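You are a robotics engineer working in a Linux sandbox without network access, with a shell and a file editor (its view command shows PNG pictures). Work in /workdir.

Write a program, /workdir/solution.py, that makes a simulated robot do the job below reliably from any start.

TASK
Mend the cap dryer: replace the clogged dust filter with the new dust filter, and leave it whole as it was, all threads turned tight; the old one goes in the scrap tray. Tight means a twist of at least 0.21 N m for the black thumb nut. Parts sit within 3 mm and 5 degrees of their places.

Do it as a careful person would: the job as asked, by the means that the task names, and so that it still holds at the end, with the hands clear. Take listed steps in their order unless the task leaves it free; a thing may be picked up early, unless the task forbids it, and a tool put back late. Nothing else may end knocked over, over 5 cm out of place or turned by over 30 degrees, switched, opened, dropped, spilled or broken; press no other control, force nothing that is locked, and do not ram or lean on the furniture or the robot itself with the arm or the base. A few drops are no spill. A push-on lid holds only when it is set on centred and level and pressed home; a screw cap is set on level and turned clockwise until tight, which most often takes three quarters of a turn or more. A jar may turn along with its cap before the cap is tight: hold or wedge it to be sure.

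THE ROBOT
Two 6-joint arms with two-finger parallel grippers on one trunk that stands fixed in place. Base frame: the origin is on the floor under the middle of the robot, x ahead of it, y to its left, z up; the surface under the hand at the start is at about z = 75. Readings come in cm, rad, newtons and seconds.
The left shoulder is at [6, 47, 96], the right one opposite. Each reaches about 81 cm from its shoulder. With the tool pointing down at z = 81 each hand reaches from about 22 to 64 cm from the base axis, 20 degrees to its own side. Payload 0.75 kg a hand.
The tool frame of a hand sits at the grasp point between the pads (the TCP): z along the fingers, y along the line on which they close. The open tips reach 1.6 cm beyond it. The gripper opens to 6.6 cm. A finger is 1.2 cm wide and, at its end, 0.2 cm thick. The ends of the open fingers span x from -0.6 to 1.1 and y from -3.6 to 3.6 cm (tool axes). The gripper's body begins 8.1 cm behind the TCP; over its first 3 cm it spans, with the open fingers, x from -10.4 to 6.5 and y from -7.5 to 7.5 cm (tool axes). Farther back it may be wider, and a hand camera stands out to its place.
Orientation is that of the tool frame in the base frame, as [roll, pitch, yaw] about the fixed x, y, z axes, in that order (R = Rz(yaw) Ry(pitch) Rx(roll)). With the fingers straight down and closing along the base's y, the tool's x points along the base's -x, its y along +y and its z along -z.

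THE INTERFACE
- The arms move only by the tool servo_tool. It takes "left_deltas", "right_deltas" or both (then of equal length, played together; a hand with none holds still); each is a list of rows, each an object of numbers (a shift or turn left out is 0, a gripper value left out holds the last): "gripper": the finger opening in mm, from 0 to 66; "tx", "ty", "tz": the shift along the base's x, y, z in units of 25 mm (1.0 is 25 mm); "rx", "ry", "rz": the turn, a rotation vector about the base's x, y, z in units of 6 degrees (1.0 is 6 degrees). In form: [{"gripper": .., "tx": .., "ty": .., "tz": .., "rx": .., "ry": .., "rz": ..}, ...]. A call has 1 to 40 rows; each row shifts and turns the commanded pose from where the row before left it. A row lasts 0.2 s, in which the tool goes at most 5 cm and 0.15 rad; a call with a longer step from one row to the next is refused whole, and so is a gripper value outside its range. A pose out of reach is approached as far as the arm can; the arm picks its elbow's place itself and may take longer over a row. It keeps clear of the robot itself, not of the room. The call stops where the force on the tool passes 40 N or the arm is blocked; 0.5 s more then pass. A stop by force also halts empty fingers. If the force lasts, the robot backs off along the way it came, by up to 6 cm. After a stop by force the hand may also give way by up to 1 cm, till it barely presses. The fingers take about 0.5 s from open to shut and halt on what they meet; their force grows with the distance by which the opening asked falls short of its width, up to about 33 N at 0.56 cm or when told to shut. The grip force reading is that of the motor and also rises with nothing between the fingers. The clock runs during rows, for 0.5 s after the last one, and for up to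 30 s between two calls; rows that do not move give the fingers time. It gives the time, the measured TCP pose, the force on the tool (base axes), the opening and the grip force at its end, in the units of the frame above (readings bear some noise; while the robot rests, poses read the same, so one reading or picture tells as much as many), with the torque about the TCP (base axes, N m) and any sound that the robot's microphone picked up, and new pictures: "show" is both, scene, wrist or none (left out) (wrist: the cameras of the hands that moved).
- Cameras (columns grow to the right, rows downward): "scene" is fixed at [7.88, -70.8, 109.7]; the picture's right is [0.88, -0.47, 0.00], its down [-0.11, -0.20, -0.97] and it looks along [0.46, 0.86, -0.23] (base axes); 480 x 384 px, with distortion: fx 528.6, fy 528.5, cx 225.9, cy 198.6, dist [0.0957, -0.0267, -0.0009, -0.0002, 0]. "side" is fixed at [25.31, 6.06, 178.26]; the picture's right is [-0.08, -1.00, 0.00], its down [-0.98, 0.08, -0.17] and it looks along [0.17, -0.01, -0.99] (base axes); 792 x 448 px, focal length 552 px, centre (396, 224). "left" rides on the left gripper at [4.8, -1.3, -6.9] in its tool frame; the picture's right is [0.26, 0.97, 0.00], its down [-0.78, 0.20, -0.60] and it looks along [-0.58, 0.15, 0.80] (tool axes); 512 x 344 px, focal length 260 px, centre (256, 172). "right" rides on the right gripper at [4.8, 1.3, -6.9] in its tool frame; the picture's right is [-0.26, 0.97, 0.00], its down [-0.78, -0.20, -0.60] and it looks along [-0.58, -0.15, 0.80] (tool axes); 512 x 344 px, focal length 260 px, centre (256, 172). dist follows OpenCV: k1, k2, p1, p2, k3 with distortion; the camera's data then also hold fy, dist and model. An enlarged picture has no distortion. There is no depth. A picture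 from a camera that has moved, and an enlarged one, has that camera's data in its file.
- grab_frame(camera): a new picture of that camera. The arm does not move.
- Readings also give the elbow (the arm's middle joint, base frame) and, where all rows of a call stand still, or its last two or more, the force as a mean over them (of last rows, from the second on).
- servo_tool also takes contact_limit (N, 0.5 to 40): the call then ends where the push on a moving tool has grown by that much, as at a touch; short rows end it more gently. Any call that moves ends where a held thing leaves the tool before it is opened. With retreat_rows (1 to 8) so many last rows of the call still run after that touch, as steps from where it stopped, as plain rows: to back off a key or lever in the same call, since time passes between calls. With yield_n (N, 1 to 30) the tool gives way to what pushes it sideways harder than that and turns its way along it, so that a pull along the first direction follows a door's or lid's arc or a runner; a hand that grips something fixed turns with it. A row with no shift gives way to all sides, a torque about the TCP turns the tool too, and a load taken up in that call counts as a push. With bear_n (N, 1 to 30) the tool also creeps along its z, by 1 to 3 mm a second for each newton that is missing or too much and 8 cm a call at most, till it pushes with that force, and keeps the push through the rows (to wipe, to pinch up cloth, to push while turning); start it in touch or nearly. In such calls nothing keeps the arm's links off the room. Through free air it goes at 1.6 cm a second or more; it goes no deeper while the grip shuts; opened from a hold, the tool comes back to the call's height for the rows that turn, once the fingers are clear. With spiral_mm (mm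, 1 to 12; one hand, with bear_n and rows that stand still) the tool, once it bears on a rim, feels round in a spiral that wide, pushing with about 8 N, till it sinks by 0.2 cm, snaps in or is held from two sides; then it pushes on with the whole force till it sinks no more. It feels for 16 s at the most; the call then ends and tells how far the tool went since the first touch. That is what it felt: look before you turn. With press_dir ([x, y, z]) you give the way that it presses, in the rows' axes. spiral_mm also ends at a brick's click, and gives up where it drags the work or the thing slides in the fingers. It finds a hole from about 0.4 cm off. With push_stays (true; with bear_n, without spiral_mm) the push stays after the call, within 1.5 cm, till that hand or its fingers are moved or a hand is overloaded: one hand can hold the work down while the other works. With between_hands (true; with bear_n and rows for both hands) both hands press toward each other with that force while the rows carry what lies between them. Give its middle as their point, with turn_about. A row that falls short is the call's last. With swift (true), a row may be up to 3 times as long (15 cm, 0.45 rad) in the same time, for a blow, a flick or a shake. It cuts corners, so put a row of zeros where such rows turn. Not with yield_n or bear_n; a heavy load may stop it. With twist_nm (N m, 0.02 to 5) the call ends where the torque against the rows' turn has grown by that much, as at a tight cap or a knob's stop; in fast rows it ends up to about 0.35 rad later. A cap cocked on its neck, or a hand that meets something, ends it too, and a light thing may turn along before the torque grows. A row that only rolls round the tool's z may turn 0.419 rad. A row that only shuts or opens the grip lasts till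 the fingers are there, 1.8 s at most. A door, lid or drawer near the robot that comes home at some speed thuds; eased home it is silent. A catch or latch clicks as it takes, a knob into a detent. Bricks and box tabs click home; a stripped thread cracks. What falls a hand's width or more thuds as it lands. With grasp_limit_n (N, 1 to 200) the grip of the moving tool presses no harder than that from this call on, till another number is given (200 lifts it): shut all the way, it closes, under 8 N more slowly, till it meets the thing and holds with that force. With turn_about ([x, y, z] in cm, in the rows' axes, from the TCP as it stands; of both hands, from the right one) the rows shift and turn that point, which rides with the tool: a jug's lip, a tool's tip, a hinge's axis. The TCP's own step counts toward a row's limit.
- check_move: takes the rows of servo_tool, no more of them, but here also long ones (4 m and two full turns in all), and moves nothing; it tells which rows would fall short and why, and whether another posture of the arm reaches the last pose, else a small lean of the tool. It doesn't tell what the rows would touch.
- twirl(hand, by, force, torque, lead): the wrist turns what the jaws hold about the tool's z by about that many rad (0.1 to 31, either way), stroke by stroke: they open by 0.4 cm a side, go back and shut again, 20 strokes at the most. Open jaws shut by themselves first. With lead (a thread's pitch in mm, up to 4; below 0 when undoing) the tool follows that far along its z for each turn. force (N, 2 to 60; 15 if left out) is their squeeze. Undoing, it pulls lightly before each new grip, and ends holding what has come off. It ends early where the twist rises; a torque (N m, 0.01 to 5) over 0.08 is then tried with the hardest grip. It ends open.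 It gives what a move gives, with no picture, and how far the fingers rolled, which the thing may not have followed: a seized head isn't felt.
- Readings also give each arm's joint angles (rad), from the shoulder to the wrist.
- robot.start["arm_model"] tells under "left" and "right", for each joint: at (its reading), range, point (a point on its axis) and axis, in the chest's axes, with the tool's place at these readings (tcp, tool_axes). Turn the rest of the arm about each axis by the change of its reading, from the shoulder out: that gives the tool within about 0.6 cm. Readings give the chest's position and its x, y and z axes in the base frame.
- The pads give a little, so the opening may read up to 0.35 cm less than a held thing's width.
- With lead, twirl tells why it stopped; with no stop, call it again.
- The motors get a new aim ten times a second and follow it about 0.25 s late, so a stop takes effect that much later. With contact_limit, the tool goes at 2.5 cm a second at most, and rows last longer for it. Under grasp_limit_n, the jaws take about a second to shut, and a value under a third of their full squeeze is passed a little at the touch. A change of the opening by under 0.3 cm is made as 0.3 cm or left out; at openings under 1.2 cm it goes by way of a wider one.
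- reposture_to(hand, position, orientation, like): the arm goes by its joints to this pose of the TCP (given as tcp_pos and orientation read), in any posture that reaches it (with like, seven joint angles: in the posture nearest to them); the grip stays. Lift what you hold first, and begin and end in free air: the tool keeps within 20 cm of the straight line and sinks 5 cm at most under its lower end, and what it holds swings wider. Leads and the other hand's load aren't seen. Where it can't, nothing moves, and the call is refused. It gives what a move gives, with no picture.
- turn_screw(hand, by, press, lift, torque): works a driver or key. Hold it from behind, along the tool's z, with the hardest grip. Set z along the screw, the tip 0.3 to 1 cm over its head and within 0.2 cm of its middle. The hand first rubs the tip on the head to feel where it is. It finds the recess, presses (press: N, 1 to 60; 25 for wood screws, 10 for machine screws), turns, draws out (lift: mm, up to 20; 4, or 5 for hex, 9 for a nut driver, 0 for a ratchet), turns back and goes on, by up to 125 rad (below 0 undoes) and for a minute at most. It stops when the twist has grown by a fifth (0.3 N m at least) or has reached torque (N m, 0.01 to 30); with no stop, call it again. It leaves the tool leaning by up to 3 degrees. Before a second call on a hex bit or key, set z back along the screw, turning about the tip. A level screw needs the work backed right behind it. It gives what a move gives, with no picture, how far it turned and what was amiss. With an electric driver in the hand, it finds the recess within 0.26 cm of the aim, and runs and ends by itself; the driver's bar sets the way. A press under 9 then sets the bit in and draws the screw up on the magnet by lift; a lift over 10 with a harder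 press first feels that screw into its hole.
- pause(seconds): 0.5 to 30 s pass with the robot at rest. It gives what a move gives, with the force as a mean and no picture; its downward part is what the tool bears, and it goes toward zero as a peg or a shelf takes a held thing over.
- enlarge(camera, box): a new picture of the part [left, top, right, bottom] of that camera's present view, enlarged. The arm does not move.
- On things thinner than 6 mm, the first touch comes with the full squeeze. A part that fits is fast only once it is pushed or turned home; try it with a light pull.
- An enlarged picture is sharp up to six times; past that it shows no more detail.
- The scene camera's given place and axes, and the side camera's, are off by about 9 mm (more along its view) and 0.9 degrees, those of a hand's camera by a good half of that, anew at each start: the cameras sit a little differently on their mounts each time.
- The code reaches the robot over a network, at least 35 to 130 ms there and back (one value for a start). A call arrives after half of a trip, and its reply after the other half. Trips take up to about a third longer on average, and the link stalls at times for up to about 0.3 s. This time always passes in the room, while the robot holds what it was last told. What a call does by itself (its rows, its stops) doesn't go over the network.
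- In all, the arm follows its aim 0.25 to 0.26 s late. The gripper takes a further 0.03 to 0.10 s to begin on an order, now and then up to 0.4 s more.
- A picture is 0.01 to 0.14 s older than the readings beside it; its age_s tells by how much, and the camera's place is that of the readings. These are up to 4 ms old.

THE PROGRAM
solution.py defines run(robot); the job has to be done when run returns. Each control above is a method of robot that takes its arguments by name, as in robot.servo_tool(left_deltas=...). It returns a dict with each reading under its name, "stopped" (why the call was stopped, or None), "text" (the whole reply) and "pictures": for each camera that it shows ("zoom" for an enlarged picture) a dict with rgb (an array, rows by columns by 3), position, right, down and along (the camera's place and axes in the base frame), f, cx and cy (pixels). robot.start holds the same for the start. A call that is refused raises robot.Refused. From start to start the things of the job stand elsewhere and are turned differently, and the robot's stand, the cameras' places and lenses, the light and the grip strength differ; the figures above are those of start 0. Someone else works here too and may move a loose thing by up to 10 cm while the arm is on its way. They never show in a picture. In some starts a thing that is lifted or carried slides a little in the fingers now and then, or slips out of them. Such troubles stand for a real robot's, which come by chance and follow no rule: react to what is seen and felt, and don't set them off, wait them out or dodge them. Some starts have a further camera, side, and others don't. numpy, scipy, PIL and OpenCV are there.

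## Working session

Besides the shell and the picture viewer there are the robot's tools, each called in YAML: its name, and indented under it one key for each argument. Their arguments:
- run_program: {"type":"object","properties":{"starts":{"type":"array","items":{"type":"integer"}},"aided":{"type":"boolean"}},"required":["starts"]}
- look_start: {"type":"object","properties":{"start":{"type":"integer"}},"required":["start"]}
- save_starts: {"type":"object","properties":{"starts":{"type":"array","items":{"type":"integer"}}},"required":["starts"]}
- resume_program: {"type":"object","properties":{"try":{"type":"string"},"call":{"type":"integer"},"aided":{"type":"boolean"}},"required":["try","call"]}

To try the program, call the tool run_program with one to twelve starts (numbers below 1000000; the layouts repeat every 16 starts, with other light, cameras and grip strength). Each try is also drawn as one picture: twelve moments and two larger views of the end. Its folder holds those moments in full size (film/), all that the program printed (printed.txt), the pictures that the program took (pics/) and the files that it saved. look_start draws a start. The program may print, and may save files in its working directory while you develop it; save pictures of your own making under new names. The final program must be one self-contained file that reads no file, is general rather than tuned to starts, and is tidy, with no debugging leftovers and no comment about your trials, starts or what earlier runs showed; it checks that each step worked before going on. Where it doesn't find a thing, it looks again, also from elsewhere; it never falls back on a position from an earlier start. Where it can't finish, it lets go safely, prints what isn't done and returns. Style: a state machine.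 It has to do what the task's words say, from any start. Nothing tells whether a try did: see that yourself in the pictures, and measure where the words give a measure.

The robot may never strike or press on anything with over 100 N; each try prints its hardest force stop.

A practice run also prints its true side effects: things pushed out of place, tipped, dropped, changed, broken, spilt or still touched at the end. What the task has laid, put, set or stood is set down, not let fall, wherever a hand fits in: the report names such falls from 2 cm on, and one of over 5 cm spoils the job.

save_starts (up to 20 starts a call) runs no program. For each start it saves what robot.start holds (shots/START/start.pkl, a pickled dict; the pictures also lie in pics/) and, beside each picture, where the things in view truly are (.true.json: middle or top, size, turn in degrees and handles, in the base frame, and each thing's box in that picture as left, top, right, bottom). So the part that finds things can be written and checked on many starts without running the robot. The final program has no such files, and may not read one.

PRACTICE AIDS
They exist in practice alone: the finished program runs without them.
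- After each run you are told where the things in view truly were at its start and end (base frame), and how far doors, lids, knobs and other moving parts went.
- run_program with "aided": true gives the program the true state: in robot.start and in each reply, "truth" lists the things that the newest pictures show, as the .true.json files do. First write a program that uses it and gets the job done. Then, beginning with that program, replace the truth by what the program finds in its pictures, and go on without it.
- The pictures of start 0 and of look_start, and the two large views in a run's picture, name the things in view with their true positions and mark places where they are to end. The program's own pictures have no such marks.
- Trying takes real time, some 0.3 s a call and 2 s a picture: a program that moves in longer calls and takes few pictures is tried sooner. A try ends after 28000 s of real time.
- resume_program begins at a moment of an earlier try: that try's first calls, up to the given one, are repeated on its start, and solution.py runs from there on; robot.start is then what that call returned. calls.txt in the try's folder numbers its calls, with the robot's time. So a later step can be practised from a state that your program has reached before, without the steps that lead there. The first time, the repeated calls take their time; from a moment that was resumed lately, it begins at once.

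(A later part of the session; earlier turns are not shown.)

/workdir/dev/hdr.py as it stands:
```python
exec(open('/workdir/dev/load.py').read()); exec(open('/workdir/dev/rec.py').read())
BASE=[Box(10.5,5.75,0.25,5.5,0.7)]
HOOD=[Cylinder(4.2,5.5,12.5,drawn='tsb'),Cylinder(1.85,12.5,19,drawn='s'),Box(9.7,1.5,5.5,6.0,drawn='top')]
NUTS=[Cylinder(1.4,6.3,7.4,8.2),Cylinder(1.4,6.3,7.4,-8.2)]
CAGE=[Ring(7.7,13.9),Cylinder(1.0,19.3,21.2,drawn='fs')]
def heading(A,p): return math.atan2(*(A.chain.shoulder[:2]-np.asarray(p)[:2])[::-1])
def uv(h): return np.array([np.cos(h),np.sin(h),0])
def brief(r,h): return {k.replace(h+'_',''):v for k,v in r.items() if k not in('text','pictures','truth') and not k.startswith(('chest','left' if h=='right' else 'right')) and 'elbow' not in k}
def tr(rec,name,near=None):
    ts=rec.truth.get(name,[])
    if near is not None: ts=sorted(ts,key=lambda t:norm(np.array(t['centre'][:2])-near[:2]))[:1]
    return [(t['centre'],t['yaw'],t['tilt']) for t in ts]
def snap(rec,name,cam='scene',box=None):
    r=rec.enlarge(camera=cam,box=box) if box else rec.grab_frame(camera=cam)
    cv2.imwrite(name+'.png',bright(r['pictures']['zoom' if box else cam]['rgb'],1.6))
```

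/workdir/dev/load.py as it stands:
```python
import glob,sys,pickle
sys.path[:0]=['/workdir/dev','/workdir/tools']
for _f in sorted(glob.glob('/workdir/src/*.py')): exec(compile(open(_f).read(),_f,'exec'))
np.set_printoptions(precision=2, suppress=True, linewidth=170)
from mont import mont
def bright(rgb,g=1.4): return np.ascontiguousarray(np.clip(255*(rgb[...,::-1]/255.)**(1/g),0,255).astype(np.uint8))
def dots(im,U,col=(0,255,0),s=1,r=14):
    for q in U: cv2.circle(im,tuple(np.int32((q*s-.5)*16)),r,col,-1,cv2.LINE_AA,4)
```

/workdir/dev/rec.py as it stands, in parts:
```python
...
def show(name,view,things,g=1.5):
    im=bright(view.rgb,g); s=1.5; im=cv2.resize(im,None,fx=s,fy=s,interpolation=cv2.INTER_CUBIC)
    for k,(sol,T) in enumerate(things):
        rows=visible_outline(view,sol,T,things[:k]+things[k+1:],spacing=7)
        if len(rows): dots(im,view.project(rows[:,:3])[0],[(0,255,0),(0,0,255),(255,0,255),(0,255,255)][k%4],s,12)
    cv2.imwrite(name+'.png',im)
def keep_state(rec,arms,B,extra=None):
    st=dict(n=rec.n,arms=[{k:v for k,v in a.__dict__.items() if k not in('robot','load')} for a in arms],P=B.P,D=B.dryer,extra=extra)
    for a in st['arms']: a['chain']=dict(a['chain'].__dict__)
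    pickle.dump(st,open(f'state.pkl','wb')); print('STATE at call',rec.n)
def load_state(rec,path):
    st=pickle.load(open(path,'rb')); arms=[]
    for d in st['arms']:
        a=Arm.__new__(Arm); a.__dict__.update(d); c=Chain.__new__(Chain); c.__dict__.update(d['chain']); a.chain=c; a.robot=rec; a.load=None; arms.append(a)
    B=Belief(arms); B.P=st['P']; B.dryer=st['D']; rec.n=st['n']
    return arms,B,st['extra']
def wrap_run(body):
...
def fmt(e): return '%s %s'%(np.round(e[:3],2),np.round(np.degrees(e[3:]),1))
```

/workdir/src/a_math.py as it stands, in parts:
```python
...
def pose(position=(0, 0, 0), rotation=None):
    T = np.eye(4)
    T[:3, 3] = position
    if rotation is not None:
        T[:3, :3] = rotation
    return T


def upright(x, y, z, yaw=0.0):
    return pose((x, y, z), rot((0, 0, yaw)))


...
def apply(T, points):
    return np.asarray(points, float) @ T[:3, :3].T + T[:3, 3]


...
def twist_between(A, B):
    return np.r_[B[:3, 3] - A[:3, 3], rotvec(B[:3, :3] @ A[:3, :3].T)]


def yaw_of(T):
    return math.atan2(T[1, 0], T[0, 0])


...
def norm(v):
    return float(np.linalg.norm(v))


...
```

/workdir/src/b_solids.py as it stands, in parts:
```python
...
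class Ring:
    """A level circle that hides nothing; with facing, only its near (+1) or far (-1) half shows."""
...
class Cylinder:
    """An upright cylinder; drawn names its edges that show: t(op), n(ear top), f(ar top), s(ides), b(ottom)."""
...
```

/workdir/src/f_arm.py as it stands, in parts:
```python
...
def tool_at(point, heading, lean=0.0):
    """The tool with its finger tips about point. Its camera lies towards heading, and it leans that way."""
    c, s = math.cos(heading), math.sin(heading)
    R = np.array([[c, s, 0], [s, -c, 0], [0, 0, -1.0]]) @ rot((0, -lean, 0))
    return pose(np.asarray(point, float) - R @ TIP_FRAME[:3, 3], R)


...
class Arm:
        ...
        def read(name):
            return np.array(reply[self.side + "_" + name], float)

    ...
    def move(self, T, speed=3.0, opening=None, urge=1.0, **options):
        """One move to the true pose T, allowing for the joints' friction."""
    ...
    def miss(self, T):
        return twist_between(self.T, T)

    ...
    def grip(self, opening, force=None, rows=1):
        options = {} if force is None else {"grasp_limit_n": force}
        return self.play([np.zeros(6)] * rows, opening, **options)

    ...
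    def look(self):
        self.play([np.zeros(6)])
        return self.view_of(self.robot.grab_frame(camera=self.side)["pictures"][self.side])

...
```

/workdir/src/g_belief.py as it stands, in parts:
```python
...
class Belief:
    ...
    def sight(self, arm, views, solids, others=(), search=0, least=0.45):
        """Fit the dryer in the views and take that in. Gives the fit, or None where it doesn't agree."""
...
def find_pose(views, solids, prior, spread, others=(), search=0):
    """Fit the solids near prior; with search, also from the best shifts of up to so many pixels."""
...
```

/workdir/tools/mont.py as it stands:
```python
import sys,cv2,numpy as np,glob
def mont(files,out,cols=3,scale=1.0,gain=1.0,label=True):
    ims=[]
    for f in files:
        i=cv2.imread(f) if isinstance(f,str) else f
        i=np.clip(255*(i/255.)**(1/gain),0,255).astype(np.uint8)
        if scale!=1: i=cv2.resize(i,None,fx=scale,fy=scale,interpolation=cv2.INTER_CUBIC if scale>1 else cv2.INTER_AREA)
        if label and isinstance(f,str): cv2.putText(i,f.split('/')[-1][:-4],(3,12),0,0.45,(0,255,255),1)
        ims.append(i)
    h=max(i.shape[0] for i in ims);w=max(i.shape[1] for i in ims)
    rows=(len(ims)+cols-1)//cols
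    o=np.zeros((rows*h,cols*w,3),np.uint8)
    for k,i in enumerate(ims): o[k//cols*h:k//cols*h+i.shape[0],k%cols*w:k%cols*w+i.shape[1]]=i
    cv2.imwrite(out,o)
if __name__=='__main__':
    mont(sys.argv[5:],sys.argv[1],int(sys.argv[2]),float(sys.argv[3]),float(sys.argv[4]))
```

View /workdir/v/m.png

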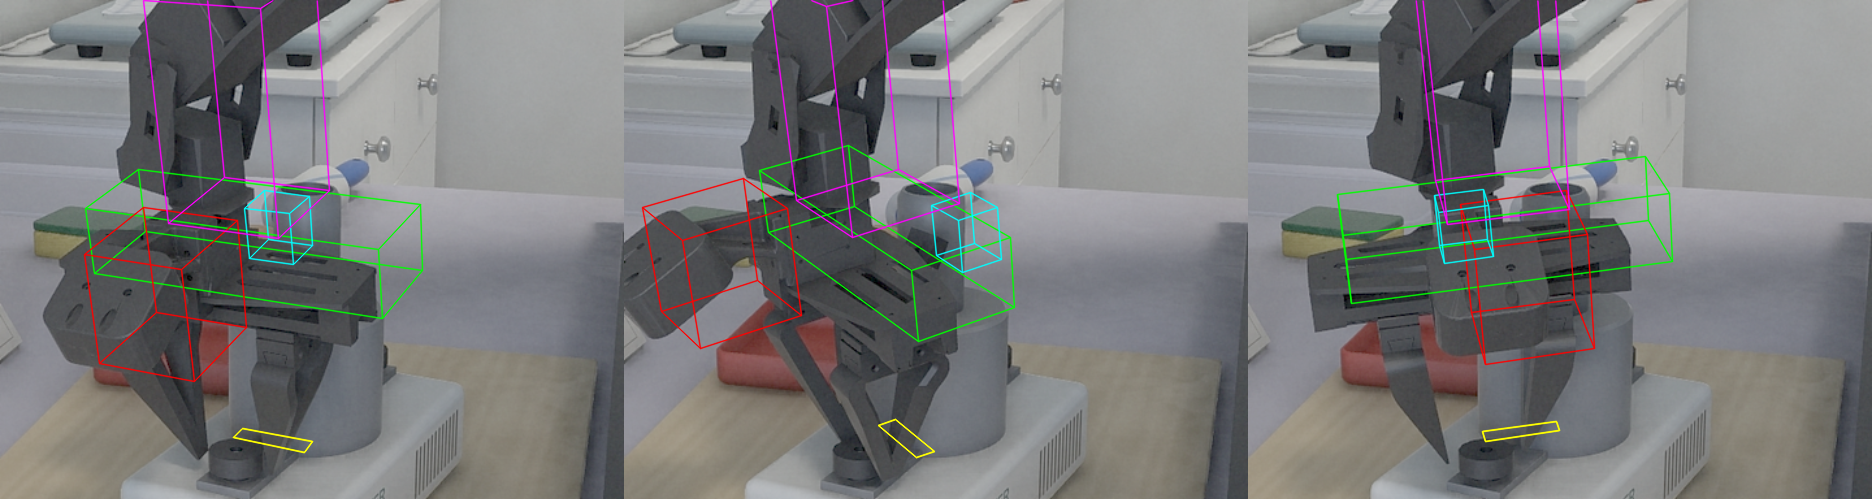

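```bash
cd /workdir; cat > dev/exp1.py <<'EOF'
exec(open('/workdir/dev/hdr.py').read())
def disc(h,inner): return [Cylinder(3.585,0,h),Ring(inner,h),Cylinder(1.1,h,h+1.3,drawn='ts'),Ring(0.44,h+1.3)]
GUARD,CHAR,DUST=disc(.4,3.25),disc(.7,3.36),disc(1.2,3.36)
STUDS=[Cylinder(.24,5.5,7.1,x,'s') for x in(8.2,-8.2)]
POST=[Cylinder(.37,5.5,11.3,0,'s')]
NUT=[Cylinder(1.385,.35,1.4),Ring(.33,1.4)]
HOOD0=[Cylinder(4.18,0,7,drawn='tsb'),Cylinder(1.79,7,13.5,drawn='st'),Ring(1.55,13.5),Box(9.7,1.5,0,.5,drawn='top'),Ring(.35,.5,8.2),Ring(.35,.5,-8.2)]
def held_spread(A,T,pivot=0.12):
    y=A.T[:3,1]; S=np.diag([.25]*3+[.02,.02,.06])**2
    g=np.r_[np.cross(y,T[:3,3]-A.tips),y]*pivot
    return S+np.outer(g,g)
def fit_held(A,v,sol,hold):
    P=A.T@hold; f=find_pose([v],sol,P,held_spread(A,P),search=12); return inv(A.T)@f.T,f
def lower(A,goal,height,z_to,verbose=True):
    """goal(z): tool pose; height(): present height"""
    step=0.22
    while height()>z_to:
        z=height(); r=A.move(goal(z-step),pressing=True)
        if verbose: print('     step %.2f z %.2f'%(step,height()),fmt(A.miss(goal(height()))),A.force,r['stopped'] or '')
        if z-height()>0.08: step=0.22
        else:
            step+=0.11
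            if step>0.5: return False
    return True
def align(A,goal,tol=0.04,tries=8):
    for i in range(tries):
        A.move(goal); m=A.miss(goal)
        if norm(m[:2])<tol and abs(m[2])<0.15: break
    return i+1,norm(m[:2])
EOF
cat > solution.py <<'EOF'
exec(open('/workdir/dev/exp1.py').read())
def body(rec):
    arms,B,_=load_state(rec,'/workdir/runs/017_start4/state.pkl'); L,R=arms
    c=B.dryer[:3,3]; hd=heading(L,c); ln=0.17
    def G(z,p=None): return tool_at(apply(B.dryer,(0,0,z)) if p is None else (p[0],p[1],c[2]+z),hd,ln)
    def D(z,dx=0,dy=0): return B.dryer@pose((dx,dy,z))
    L.move(G(17),opening=3.6)
    def take(sol,z0,h,others):
        L.move(G(z0+h+4)); v=L.look(); f=B.sight(L,[v],BASE+STUDS,others+[(sol,D(z0))]); L.move(G(z0+h+1)); align(L,G(z0+h+.45),0.08); L.grip(0,40); print('grip',L.opening)
        hold=inv(L.T)@D(z0); L.move(D(z0+.7)@inv(hold)); L.move(D(14.5)@inv(hold)); return hold
    hold=take(GUARD,10,.4,[(CHAR,D(8)),(DUST,D(5.5))])
    def trial(sol,hold,others,z0,dx,dy,tag):
        L.move(D(13.5)@inv(hold)); L.move(D(12.0)@inv(hold))
        v=L.look(); h0=hold; hold,f=fit_held(L,v,sol,hold); print(tag,'held %.2f'%f.share,fmt(twist_between(h0,hold)))
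        f=B.sight(L,[v],BASE+STUDS,others+[(sol,L.T@hold)]); print('  dryer',f and (round(f.share,2),f.count),B.dryer[:3,3],np.degrees(yaw_of(B.dryer)).round(2))
        show(tag,v,[(BASE+STUDS,B.dryer),(sol,L.T@hold)]+others)
        goal=lambda z:D(z,dx,dy)@inv(hold); height=lambda:(inv(B.dryer)@L.T@hold)[2,3]
        print('  align',align(L,goal(11.75)))
        ok=lower(L,goal,height,11.0); print('  RESULT',dx,dy,ok,(inv(B.dryer)@L.T@hold)[:3,3])
        return hold,ok
    oth=[(CHAR,D(8)),(DUST,D(5.5))]
    for k,(dx,dy) in enumerate([(0,0),(.1,0),(-.1,0),(0,.1),(0,-.1),(.2,0),(-.2,0),(0,.2),(0,-.2)]):
        hold,ok=trial(GUARD,hold,oth,10,dx,dy,f't{k}')
    def put(hold,p):
        T=upright(p[0],p[1],c[2],yaw_of(B.dryer)); L.move(D(14)@inv(hold)); L.move(T@pose((0,0,14))@inv(hold)); L.move(T@pose((0,0,.8))@inv(hold))
        print(lower(L,lambda z:T@pose((0,0,z))@inv(hold),lambda:(L.T@hold)[2,3]-c[2],-1)); L.move(L.T,urge=0); L.grip(3.6); L.move(T@pose((0,0,16))@inv(hold))
    put(hold,(24,24))
    L.move(G(17)); hold=take(CHAR,8,.7,oth[1:]); put(hold,(23,-2))
    L.move(G(17)); hold=take(DUST,5.5,1.2,[])
    L.move(D(15,-4,4)@inv(hold)); snap(rec,'s1','scene',[185,200,265,264]); L.move(D(15)@inv(hold))
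    for k,(dx,dy) in enumerate([(0,0),(.15,0),(-.15,0),(0,0)]):
        hold,ok=trial(DUST,hold,[],5.5,dx,dy,f'u{k}')
    for z in (9,7,6): L.move(D(z)@inv(hold)); print(L.force,fmt(L.miss(D(z)@inv(hold))))
    lower(L,lambda z:D(z)@inv(hold),lambda:(inv(B.dryer)@L.T@hold)[2,3],4); L.move(L.T,urge=0); L.grip(3.6); L.move(G(17)); v=L.look(); show('e',v,[(BASE+STUDS+POST,B.dryer),(DUST,D(5.5))])
    keep_state(rec,arms,B)
run=wrap_run(body)
EOF
```

```text
(no output)
```

resume_program:
  try: "017_start4"
  call: 231
  aided: true

```text
start 4: the program ran to its end; ended at 760 s after 262 calls; force stops 3, the hardest at 54 N; side effects: none; picture: runs/018_start4/film.png
truly, at the start (base frame, cm): dryer base middle [34.0, 10.4, 81.5], turned -103.0 degrees; dust filter middle [29.4, 32.5, 77.0], turned 156.0 degrees; air hood middle [34.0, 10.4, 88.0], turned -103.0 degrees; dome cage middle [34.0, 10.4, 93.1], turned -103.0 degrees; black thumb nut middle [35.9, 18.4, 82.5], turned -103.0 degrees; black thumb nut middle [32.2, 2.4, 82.5], turned -103.0 degrees; dryer scrap top [46.4, -11.9, 76.2], turned -90.0 degrees; cap dryer board middle [36.6, 12.6, 75.4], turned -90.0 degrees; scrap tray middle [46.4, -11.9, 77.0], turned -90.0 degrees; cap dryer leaflet middle [70.8, 7.0, 88.3], turned -91.0 degrees; box lid middle [51.3, 60.8, 85.0], turned -88.0 degrees
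truly, at the end (base frame, cm): dryer base middle [34.1, 10.2, 81.5], turned -103.0 degrees; dust filter middle [29.5, 32.3, 77.0], turned 156.0 degrees; charcoal filter middle [23.6, -1.9, 76.8], turned -101.0 degrees; filter guard middle [24.6, 23.9, 76.6], turned -102.0 degrees; air hood middle [48.1, 13.4, 82.5], turned -103.0 degrees; dome cage middle [45.0, 32.1, 79.7], turned -11.0 degrees; black thumb nut middle [39.5, 23.5, 76.5], turned -92.0 degrees; black thumb nut middle [35.9, -17.1, 76.5], turned -96.0 degrees; clogged dust filter middle [34.0, 10.2, 82.5], turned -103.0 degrees; dryer scrap top [46.4, -12.2, 76.2], turned -90.0 degrees; cap dryer board middle [36.7, 12.4, 75.4], turned -90.0 degrees; scrap tray middle [46.4, -12.2, 77.0], turned -90.0 degrees; cap brush middle [45.9, -32.8, 76.6], turned -62.0 degrees; cap dryer leaflet middle [70.8, 7.0, 88.3], turned -91.0 degrees; lint roller roll middle [47.2, -50.7, 77.6], turned to 0.0 degrees (shut 0.0, open 360.0); lint roller middle [46.5, -55.8, 77.6], turned 82.0 degrees
truly, parts that move: lint roller roll turns from 0 (shut) to 360 (open) degrees: 0 at the start, 0 to 0 on the way, 0 at the end
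```

```bash
cd /workdir; d=$(ls -d runs/* | tail -1); echo $d; cut -c1-130 $d/log.txt; rm v/m.png; python3 tools/mont.py v/m.png 4 0.6 1.0 $d/t0.png $d/u0.png $d/s1.png $d/e.png
```

```text
runs/018_start4
grip 2.08
t0 held 0.83 [-0.17  0.01  0.08] [-0.2 -0.9  0. ]
  dryer (0.89, 42) [33.6  10.03 75.73] -102.62
  align (8, 0.10929024042494756)
     step 0.22 z 11.62 [-0.03  0.03  0.  ] [ 0.2 -0.1  0.2] [ 0.8 -0.5  3.4] 
     step 0.22 z 11.56 [-0.08  0.04  0.  ] [ 0.3 -0.   0.2] [-0.2 -1.6  3. ] 
     step 0.33 z 11.37 [-0.05 -0.02  0.  ] [ 0.3 -0.   0.1] [ 0.6 -1.1  4.2] 
     step 0.22 z 11.21 [-0.02 -0.03  0.  ] [ 0.1 -0.1  0.1] [-3.1  4.7  1.3] 
     step 0.22 z 11.14 [ 0.   -0.01 -0.  ] [-0.1 -0.   0.2] [0.1 0.7 4.6] 
     step 0.33 z 10.94 [-0.07  0.04  0.  ] [-0.   0.1  0.2] [ 1.5 -0.6  4.1] 
  RESULT 0 0 True [ 0.02  0.08 10.94]
t1 held 0.81 [-0. -0.  0.] [-0.1  0.   0. ]
  dryer (0.91, 42) [33.59 10.03 75.73] -102.62
  align (2, 0.02767219897059857)
     step 0.22 z 11.49 [ 0.04  0.01 -0.  ] [ 0.  -0.1 -0.1] [ 0.4 -0.5  2.9] 
     step 0.22 z 11.19 [-0.02 -0.08 -0.  ] [ 0.  -0.  -0.2] [ 1.2 -1.4  4.6] 
     step 0.22 z 10.91 [-0.02 -0.03 -0.  ] [ 0.  -0.1  0.2] [ 0.7 -2.4  2.4] 
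  RESULT 0.1 0 True [ 0.07  0.01 10.91]
t2 held 0.82 [-0. -0.  0.] [ 0.1 -0.1 -0. ]
  dryer (0.91, 40) [33.6  10.03 75.73] -102.61
  align (2, 0.014094799394728822)
     step 0.22 z 11.42 [ 0.02 -0.   -0.  ] [-0.  -0.  -0.1] [ 0.4 -1.7  3.4] 
     step 0.22 z 11.09 [-0.    0.09 -0.  ] [-0.1 -0.2 -0.1] [ 0.3 -1.2  3.7] 
     step 0.22 z 11.01 [0.01 0.08 0.  ] [ 0.1 -0.1 -0.1] [ 1.2 -0.7  0.8] 
     step 0.22 z 10.78 [0.01 0.07 0.  ] [ 0.4  0.1 -0.1] [ 1.7 -3.5  2.7] 
  RESULT -0.1 0 True [-0.01  0.01 10.78]
t3 held 0.80 [0. 0. 0.] [-0.   0.1  0. ]
  dryer (0.93, 42) [33.6  10.03 75.73] -102.61
  align (8, 0.023542809272846504)
     step 0.22 z 11.64 [-0.04  0.06  0.  ] [0.  0.  0.1] [-1.8  3.7  1.7] 
     step 0.22 z 11.59 [-0.08  0.08  0.  ] [0.1 0.2 0.1] [ 1.9 -3.   2.6] 
     step 0.33 z 11.35 [-0.1   0.09  0.  ] [0.  0.  0.1] [-2.   3.1  2.2] 
     step 0.22 z 11.34 [-0.09  0.09  0.  ] [0.  0.  0.1] [ 1.1 -2.   1.2] 
     step 0.33 z 11.26 [-0.05  0.06  0.  ] [0.1 0.1 0.1] [-0.1 -1.3  4.6] 
     step 0.22 z 11.22 [-0.03  0.06  0.  ] [0.1 0.1 0.1] [-0.1 -0.6  5.4] 
     step 0.33 z 10.91 [-0.03  0.02 -0.  ] [-0.1  0.1  0.2] [-0.4  1.8  3.2] 
  RESULT 0 0.1 True [ 0.01  0.14 10.91]
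t4 held 0.84 [ 0.    0.   -0.01] [ 0. -0. -0.]
  dryer (0.93, 41) [33.61 10.04 75.73] -102.6
  align (3, 0.02273455352111379)
     step 0.22 z 11.48 [-0.03  0.15  0.  ] [ 0.1  0.2 -0.1] [ 1.  -0.8  4.2] 
     step 0.22 z 11.46 [0.01 0.17 0.  ] [ 0.2 -0.  -0.1] [ 1.9 -2.7  2.9] 
     step 0.33 z 11.21 [-0.08  0.09  0.  ] [ 0.6  0.2 -0.3] [ 1.6 -2.1  4.2] 
     step 0.22 z 10.90 [-0.08  0.01  0.  ] [ 0.2 -0.  -0. ] [-2.9  5.3  0.6] 
  RESULT 0 -0.1 True [ 0.   -0.02 10.9 ]
t5 held 0.85 [0. 0. 0.] [ 0.  0. -0.]
  dryer (0.85, 39) [33.61 10.03 75.73] -102.6
  align (5, 0.03825759233810624)
     step 0.22 z 11.75 [-0.18  0.03  0.  ] [ 0.1  0.2 -0.3] [-0.6  1.4  1.8] 
     step 0.22 z 11.66 [-0.22  0.03  0.  ] [ 0.   0.3 -0.2] [ 1.1 -1.   1.5] 
     step 0.22 z 11.65 [-0.22  0.03  0.  ] [ 0.   0.3 -0.2] [ 2.2 -3.8  2.2] 
     step 0.33 z 11.46 [-0.18  0.02  0.  ] [-0.   0.1 -0.3] [-1.6  2.1  0.8] 
     step 0.22 z 11.44 [-0.18  0.03  0.  ] [-0.1  0.1  0.1] [ 1.1 -1.2  2. ] 
     step 0.33 z 11.38 [-0.15  0.   -0.  ] [-0.1  0.  -0. ] [ 1.7 -3.3  3.8] 
     step 0.44 z 10.86 [-0.09 -0.07 -0.  ] [-0.3 -0.1 -0.1] [-0.8  0.9  2.8] 
  RESULT 0.2 0 True [ 0.1   0.07 10.86]
t6 held 0.84 [-0. -0. -0.] [ 0.  -0.1 -0. ]
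  dryer (0.93, 43) [33.61 10.03 75.73] -102.6
  align (1, 0.020863052616059648)
     step 0.22 z 11.46 [-0.05 -0.03  0.  ] [-0.1  0.1  0.1] [ 0.1 -1.5  5.8] 
     step 0.22 z 11.46 [-0.08 -0.01  0.  ] [ 0.1  0.3 -0.1] [ 3.3 -4.  10.8] 
     step 0.33 z 11.46 [-0.08 -0.    0.  ] [ 0.2  0.3 -0.2] [-0.9  1.1 10.4] 
     step 0.44 z 11.45 [-0.08  0.01  0.  ] [ 0.2  0.3 -0.2] [-0.2  0.6 11.9] 
  RESULT -0.2 0 False [-0.21  0.09 11.45]
t7 held 0.82 [-0. -0.  0.] [-0. -0.  0.]
  dryer (0.89, 39) [33.61 10.03 75.73] -102.61
  align (8, 0.1814548781613117)
     step 0.22 z 11.62 [0.1  0.04 0.  ] [ 0.2 -0.1  0.2] [ 0.4 -1.7  3.4] 
     step 0.33 z 11.39 [0.09 0.05 0.  ] [ 0.2 -0.1  0.2] [ 0.6 -1.8  4.2] 
     step 0.22 z 11.25 [0.07 0.06 0.  ] [ 0.1 -0.1  0.2] [ 0.4 -0.9  3.2] 
     step 0.22 z 11.06 [0.1  0.06 0.  ] [ 0.1 -0.1  0.2] [ 1.7 -0.5  3.6] 
     step 0.22 z 10.94 [ 0.1   0.05 -0.  ] [ 0.  -0.2  0.2] [ 0.4 -0.9  3.6] 
  RESULT 0 0.2 True [ 0.07  0.1  10.94]
t8 held 0.80 [ 0. -0. -0.] [ 0.  0. -0.]
  dryer (0.95, 42) [33.59 10.02 75.73] -102.63
  align (7, 0.00439879237612717)
     step 0.22 z 11.45 [-0.04  0.04 -0.  ] [-0.1  0.1  0. ] [-1.6  2.4  2.4] 
     step 0.22 z 11.32 [-0.09  0.06  0.  ] [0.2 0.1 0. ] [ 2.5 -3.6  2.5] 
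     step 0.22 z 11.19 [-0.17  0.08  0.  ] [ 0.4  0.4 -0. ] [-0.1  1.2  1.9] 
     step 0.22 z 11.08 [-0.19  0.02  0.  ] [ 0.4  0.4 -0.2] [ 2.4 -1.4  4.8] 
     step 0.22 z 11.04 [-0.17  0.01  0.  ] [ 0.3  0.3 -0.1] [ 1.5 -1.   3. ] 
     step 0.33 z 10.84 [-0.18  0.04  0.  ] [ 0.2  0.3 -0.2] [ 2.4 -2.   4.2] 
  RESULT 0 -0.2 True [ 0.01  0.   10.84]
     step 0.22 z 0.33 [ 0.11 -0.06 -0.  ] [-0.  -0.2  0.2] [-1.6  0.9  3.9] 
     step 0.22 z 0.04 [ 0.1  -0.06 -0.  ] [ 0.  -0.1  0.4] [-2.3  2.4  8.2] 
     step 0.22 z 0.03 [-0.    0.08  0.  ] [0.2 0.2 0.3] [-6.1  7.3 21.3] 
     step 0.33 z -0.01 [-0.07  0.16  0.  ] [0.6 0.4 0.4] [-4.3  3.  21.2] 
     step 0.44 z -0.01 [-0.1  0.2  0. ] [0.7 0.5 0.4] [-5.7  5.5 25.2] 
False
grip 2.08
     step 0.22 z 0.98 [-0.06 -0.03 -0.  ] [ 0.3  0.1 -0.1] [-0.7  1.8  4.2] 
     step 0.22 z 0.72 [-0.04 -0.02 -0.  ] [ 0.2  0.1 -0.2] [-0.4  1.   3.1] 
     step 0.22 z 0.51 [-0.05 -0.06 -0.  ] [ 0.2  0.1 -0.2] [-0.6  2.2  3.3] 
     step 0.22 z 0.43 [-0.05  0.02 -0.  ] [ 0.4  0.1 -0.1] [ 0.4 -2.   2. ] 
     step 0.33 z 0.23 [-0.04 -0.   -0.  ] [ 0.3 -0.  -0.1] [ 0.8 -0.6  3.9] 
     step 0.22 z 0.05 [-0.04 -0.02 -0.  ] [ 0.3  0.  -0.2] [-0.2  1.   3.4] 
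     step 0.22 z 0.03 [-0.04  0.03 -0.  ] [ 0.5  0.  -0.1] [ 0.9 -1.9  6.3] 
     step 0.33 z 0.02 [-0.04  0.04 -0.  ] [ 0.5  0.  -0.1] [-1.3  2.8  8.1] 
     step 0.44 z 0.01 [-0.05  0.05 -0.  ] [ 0.6  0.1 -0.1] [-1.2  4.3  9. ] 
False
grip 2.08
u0 held 0.94 [-0.02 -0.06 -0.04] [ 0.3  0.5 -0.1]
  dryer (0.95, 41) [33.61 10.02 75.74] -102.63
  align (8, 0.2157632953849921)
     step 0.22 z 11.36 [-0.07 -0.04 -0.  ] [-0.1 -0.1 -0.1] [ 0.5 -1.1  4.2] 
     step 0.22 z 11.21 [-0.01 -0.08 -0.  ] [ 0.  -0.2 -0.1] [-1.4  1.3  2.5] 
     step 0.22 z 10.96 [-0.07 -0.03 -0.  ] [-0.1 -0.1 -0.2] [ 0.3 -1.6  4.3] 
  RESULT 0 0 True [-0.05  0.05 10.96]
u1 held 0.92 [-0.  0.  0.] [-0.  -0.1  0. ]
  dryer (0.98, 40) [33.6  10.02 75.74] -102.64
  align (8, 0.055735154685771)
     step 0.22 z 11.53 [-0.03  0.04  0.  ] [0.1 0.1 0.1] [ 0.2 -0.5  3. ] 
     step 0.22 z 11.46 [-0.04  0.04  0.  ] [0.  0.2 0.1] [-0.4 -0.1  3.3] 
     step 0.33 z 11.22 [-0.04 -0.05  0.  ] [0.  0.2 0.1] [0.1 0.1 4. ] 
     step 0.22 z 11.01 [-0.05 -0.04 -0.  ] [-0.2  0.1 -0. ] [-1.1  1.3  3.2] 
     step 0.22 z 10.91 [-0.07 -0.03 -0.  ] [-0.2  0.2  0.1] [-0.5  0.3  4.6] 
  RESULT 0.15 0 True [ 0.09  0.06 10.91]
u2 held 0.93 [-0.01  0.    0.01] [ 0.  -0.4 -0. ]
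  dryer (0.97, 39) [33.59 10.01 75.74] -102.67
  align (8, 0.06645976005445263)
     step 0.22 z 11.60 [ 0.03  0.07 -0.  ] [ 0.1 -0.1  0.2] [-1.2  0.4  2.9] 
     step 0.22 z 11.48 [ 0.01  0.06 -0.  ] [ 0.1 -0.1  0.2] [-0.9 -1.   3.9] 
     step 0.22 z 11.46 [ 0.01  0.06 -0.  ] [-0.  -0.2  0.2] [ 0.6 -0.4  3.6] 
     step 0.33 z 11.26 [-0.04  0.14 -0.  ] [ 0.  -0.2  0.2] [ 0.9 -1.4  3.5] 
     step 0.22 z 11.10 [0.01 0.1  0.  ] [ 0.1 -0.1  0.2] [ 5.5 -7.2 -0.2] 
     step 0.22 z 11.02 [0.   0.14 0.  ] [0.3 0.  0.2] [ 2.  -2.8  2.7] 
     step 0.22 z 10.83 [0.01 0.11 0.  ] [ 0.2 -0.1  0.2] [-1.9  3.   1.4] 
  RESULT -0.15 0 True [-0.03  0.01 10.83]
u3 held 0.90 [-0.  0. -0.] [-0.1 -0.1  0. ]
  dryer (1.0, 39) [33.6  10.01 75.74] -102.67
  align (4, 0.029394564565630162)
     step 0.22 z 11.43 [-0.01  0.03  0.  ] [ 0.1 -0.  -0. ] [-0.2  0.   2.4] 
     step 0.22 z 11.24 [ 0.05 -0.   -0.  ] [ 0.1 -0.2 -0. ] [ 0.7 -1.5  3.6] 
     step 0.22 z 11.06 [ 0.    0.02 -0.  ] [ 0.1 -0.2 -0. ] [ 1.2 -0.9  3.5] 
     step 0.22 z 11.04 [ 0.    0.02 -0.  ] [ 0.1 -0.2 -0. ] [ 0.9 -1.3  3.3] 
     step 0.33 z 10.78 [ 0.02 -0.01  0.  ] [ 0.2 -0.1  0. ] [ 0.8 -1.8  3.4] 
  RESULT 0 0 True [ 0.01 -0.02 10.78]
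[ 0.6 -0.4  4.5] [ 0.01  0.03 -0.05] [ 0.1 -0.1 -0. ]
[ 0.6 -1.4  4.1] [-0.01 -0.02  0.06] [0.1 0.1 0.1]
[ 1.7 -2.1  4.6] [ 0.02 -0.05 -0.12] [-0.1  0.   0.1]
     step 0.22 z 5.78 [ 0.02 -0.01 -0.  ] [-0.1 -0.1  0.1] [ 0.7 -1.5  4.3] 
     step 0.22 z 5.49 [0.02 0.01 0.  ] [0.2 0.1 0. ] [ 1.2 -1.8  8. ] 
     step 0.22 z 5.49 [0.01 0.01 0.  ] [0.2 0.1 0. ] [-4.6  6.1  6.6] 
     step 0.33 z 5.49 [0.01 0.01 0.  ] [0.2 0.1 0. ] [-4.8  6.5 10.9] 
     step 0.44 z 5.48 [0.   0.02 0.  ] [0.2 0.1 0. ] [-5.3  6.4 13.2] 
STATE at call 493
```

View /workdir/v/m.png

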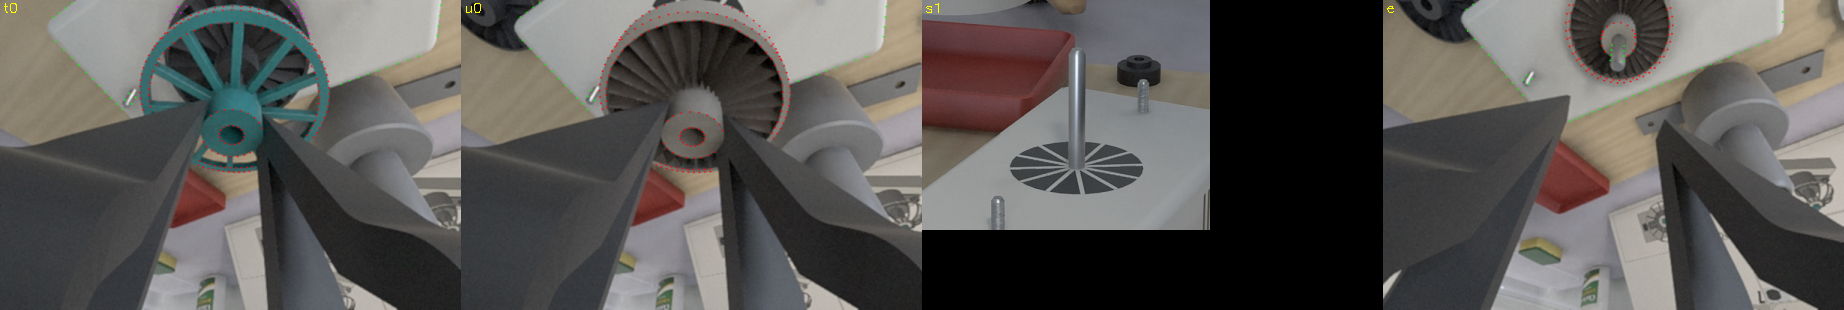

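```bash
cd /workdir && ls . src dev tools runs && wc -l src/*.py && cat src/a_math.py src/b_solids.py
```

```text
.:
dev
pics
runs
shots
solution.py
src
start0
tools
v

dev:
__pycache__
err0.py
exp1.py
fing0.py
geo0.py
hdr.py
lib0.py
load.py
parfit.py
rec.py

runs:
002_start6
003_start7
004_start7
005_start0
006_start7
007_start15
007_start4
007_start8
008_start8
009_start4
010_start4
011_start4
012_start4
013_start4
014_start4
015_start4
016_start4
017_start4
018_start4

src:
a_math.py
b_solids.py
c_vision.py
d_hand.py
e_chain.py
f_arm.py
g_belief.py

tools:
__pycache__
mont.py
plot.py
summ.py
trace.py
   70 src/a_math.py
  136 src/b_solids.py
  149 src/c_vision.py
   72 src/d_hand.py
   37 src/e_chain.py
  162 src/f_arm.py
   64 src/g_belief.py
  690 total
import math

import cv2
import numpy as np
from scipy.spatial.transform import Rotation

# ---------------------------------------------------------------- poses (cm, rad)

UP = np.array([0.0, 0.0, 1.0])


def rot(vector):
    return cv2.Rodrigues(np.asarray(vector, float))[0]


def rotvec(matrix):
    return Rotation.from_matrix(matrix).as_rotvec()


def pose(position=(0, 0, 0), rotation=None):
    T = np.eye(4)
    T[:3, 3] = position
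    if rotation is not None:
        T[:3, :3] = rotation
    return T


def upright(x, y, z, yaw=0.0):
    return pose((x, y, z), rot((0, 0, yaw)))


def inv(T):
    return pose(-T[:3, :3].T @ T[:3, 3], T[:3, :3].T)


def apply(T, points):
    return np.asarray(points, float) @ T[:3, :3].T + T[:3, 3]


def nudged(T, twist):
    """T shifted by twist[:3] and turned about its own origin by twist[3:], both in the outer axes."""
    return pose(T[:3, 3] + twist[:3], rot(twist[3:]) @ T[:3, :3])


def twist_between(A, B):
    return np.r_[B[:3, 3] - A[:3, 3], rotvec(B[:3, :3] @ A[:3, :3].T)]


def yaw_of(T):
    return math.atan2(T[1, 0], T[0, 0])


def tilt_of(T):
    return math.acos(min(1.0, max(-1.0, T[2, 2])))


def wrap(angle, period=2 * math.pi):
    return (angle + period / 2) % period - period / 2


def norm(v):
    return float(np.linalg.norm(v))


def unit(v):
    return v / np.maximum(np.linalg.norm(v, axis=-1, keepdims=True), 1e-9)


def skew(v):
    return np.array([[0, -v[2], v[1]], [v[2], 0, -v[0]], [-v[1], v[0], 0]])
# ---------------------------------------------------------------- solids: their outlines, and what they hide


def line_samples(a, b, outward, step):
    """Rows of point, tangent and outward direction along a straight edge."""
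    a, b = np.asarray(a, float), np.asarray(b, float)
    n = max(1, int(norm(b - a) / step))
    points = a + ((np.arange(n) + 0.5) / n)[:, None] * (b - a)
    return np.hstack([points, np.tile(np.r_[unit(b - a), outward], (n, 1))])


def stack(rows):
    return np.vstack(rows) if rows else np.zeros((0, 9))


def crosses_planes(normals, offsets, eye, points):
    """Whether the sight lines to the points pass through the convex region normals . x <= offsets."""
    room = offsets - normals @ eye
    rate = (points - eye) @ normals.T
    rate = np.where(np.abs(rate) < 1e-9, 1e-9, rate)
    reach = room / rate
    enter = np.where(rate < 0, reach, 0.0).max(axis=1)
    leave = np.where(rate > 0, reach, 1.0).min(axis=1)
    return np.maximum(enter, 0.0) < np.minimum(leave, 1.0)


class Convex:
    """A convex region that hides things and has no outline."""

    def __init__(self, planes):
        planes = np.array(planes, float)
        self.normals, self.offsets = planes[:, :3], planes[:, 3]

    def outline(self, eye, step):
        return stack([])

    def hides(self, eye, points, grow):
        return crosses_planes(self.normals, self.offsets + grow, eye, points)


class Box:
    """An upright box with rounded edges; drawn says which edges of a sharp one show."""

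    def __init__(self, half_x, half_y, bottom, top, radius=0.0, x=0.0, drawn="all"):
        self.middle = np.array([x, 0.0, (bottom + top) / 2])
        self.half = np.array([half_x, half_y, (top - bottom) / 2])
        self.radius, self.drawn = radius, drawn

    def outline(self, eye, step):
        eye, core, rows, axes = eye - self.middle, self.half - self.radius, [], np.eye(3)
        for k, i, j in ((0, 1, 2), (1, 0, 2), (2, 0, 1)):
            for si in (-1, 1):
                for sj in (-1, 1):
                    on_top = k != 2 and sj > 0
                    if self.drawn == "none" or (self.drawn == "top" and not on_top):
                        continue
                    corner = si * core[i] * axes[i] + sj * core[j] * axes[j]
                    u, v = si * eye[i] - core[i], sj * eye[j] - core[j]
                    if self.radius:
                        spread = math.acos(min(1.0, self.radius / math.hypot(u, v)))
                        angles = [wrap(math.atan2(v, u) + s * spread) for s in (-1, 1)]
                        angles = [a for a in angles if 0 <= a <= math.pi / 2]
                    elif u > 0 or v > 0:
                        angles = [0.0 if v > 0 else math.pi / 2]
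                    else:
                        angles = []
                    for a in angles:
                        out = si * math.cos(a) * axes[i] + sj * math.sin(a) * axes[j]
                        at = self.middle + corner + self.radius * out
                        rows.append(line_samples(at - core[k] * axes[k], at + core[k] * axes[k], out, step))
        return stack(rows)

    def hides(self, eye, points, grow):
        half = self.half - 0.3 * self.radius + grow
        return crosses_planes(np.vstack([np.eye(3), -np.eye(3)]), np.r_[half, half],
                              eye - self.middle, points - self.middle)


class Ring:
    """A level circle that hides nothing; with facing, only its near (+1) or far (-1) half shows."""

    def __init__(self, radius, z, x=0.0, facing=0):
        self.radius, self.middle, self.facing = radius, np.array([x, 0.0, z]), facing

    def outline(self, eye, step):
        n = max(16, int(2 * math.pi * self.radius / step))
        a = 2 * math.pi * (np.arange(n) + 0.5) / n
        out = np.c_[np.cos(a), np.sin(a), np.zeros(n)]
        rows = np.c_[self.middle + self.radius * out, np.cross(UP, out), out]
        return rows[self.facing * (out @ (eye - self.middle) - self.radius) >= 0]

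    def hides(self, eye, points, grow):
        return np.zeros(len(points), bool)


class Cylinder:
    """An upright cylinder; drawn names its edges that show: t(op), n(ear top), f(ar top), s(ides), b(ottom)."""

    def __init__(self, radius, bottom, top, x=0.0, drawn="tsb"):
        self.radius, self.bottom, self.top, self.x, self.drawn = radius, bottom, top, x, drawn

    def outline(self, eye, step):
        rims = {"t": (self.top, 0), "n": (self.top, 1), "f": (self.top, -1), "b": (self.bottom, 1)}
        rows = [Ring(self.radius, z, self.x, facing).outline(eye, step)
                for key, (z, facing) in rims.items() if key in self.drawn]
        away = math.hypot(eye[0] - self.x, eye[1])
        if "s" in self.drawn and away > 1.1 * self.radius:
            for side in (-1, 1):
                a = math.atan2(eye[1], eye[0] - self.x) + side * math.acos(self.radius / away)
                out = np.array([math.cos(a), math.sin(a), 0.0])
                foot = self.radius * out + (self.x, 0, 0)
                rows.append(line_samples(foot + self.bottom * UP, foot + self.top * UP, out, step))
        return stack(rows)

    def hides(self, eye, points, grow):
        start, way = eye - (self.x, 0, 0), points - eye
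        a = np.maximum((way[:, :2] ** 2).sum(axis=1), 1e-9)
        b = way[:, :2] @ start[:2]
        gap = b * b - a * (start[:2] @ start[:2] - (self.radius + grow) ** 2)
        root = np.sqrt(np.maximum(gap, 0))
        rise = np.where(np.abs(way[:, 2]) < 1e-9, 1e-9, way[:, 2])
        s0, s1 = (self.bottom - grow - start[2]) / rise, (self.top + grow - start[2]) / rise
        enter = np.maximum.reduce([(-b - root) / a, np.minimum(s0, s1), np.zeros(len(a))])
        leave = np.minimum.reduce([(-b + root) / a, np.maximum(s0, s1), np.ones(len(a))])
        return (gap > 0) & (enter < leave)


def hidden(things, eye, points, grow):
    """Which points lie behind any of the things, given as (solids, pose)."""
    mask = np.zeros(len(points), bool)
    for solids, T in things:
        back = inv(T)
        local_eye, local = apply(back, eye), apply(back, points)
        for solid in solids:
            mask |= solid.hides(local_eye, local, grow)
    return mask
```

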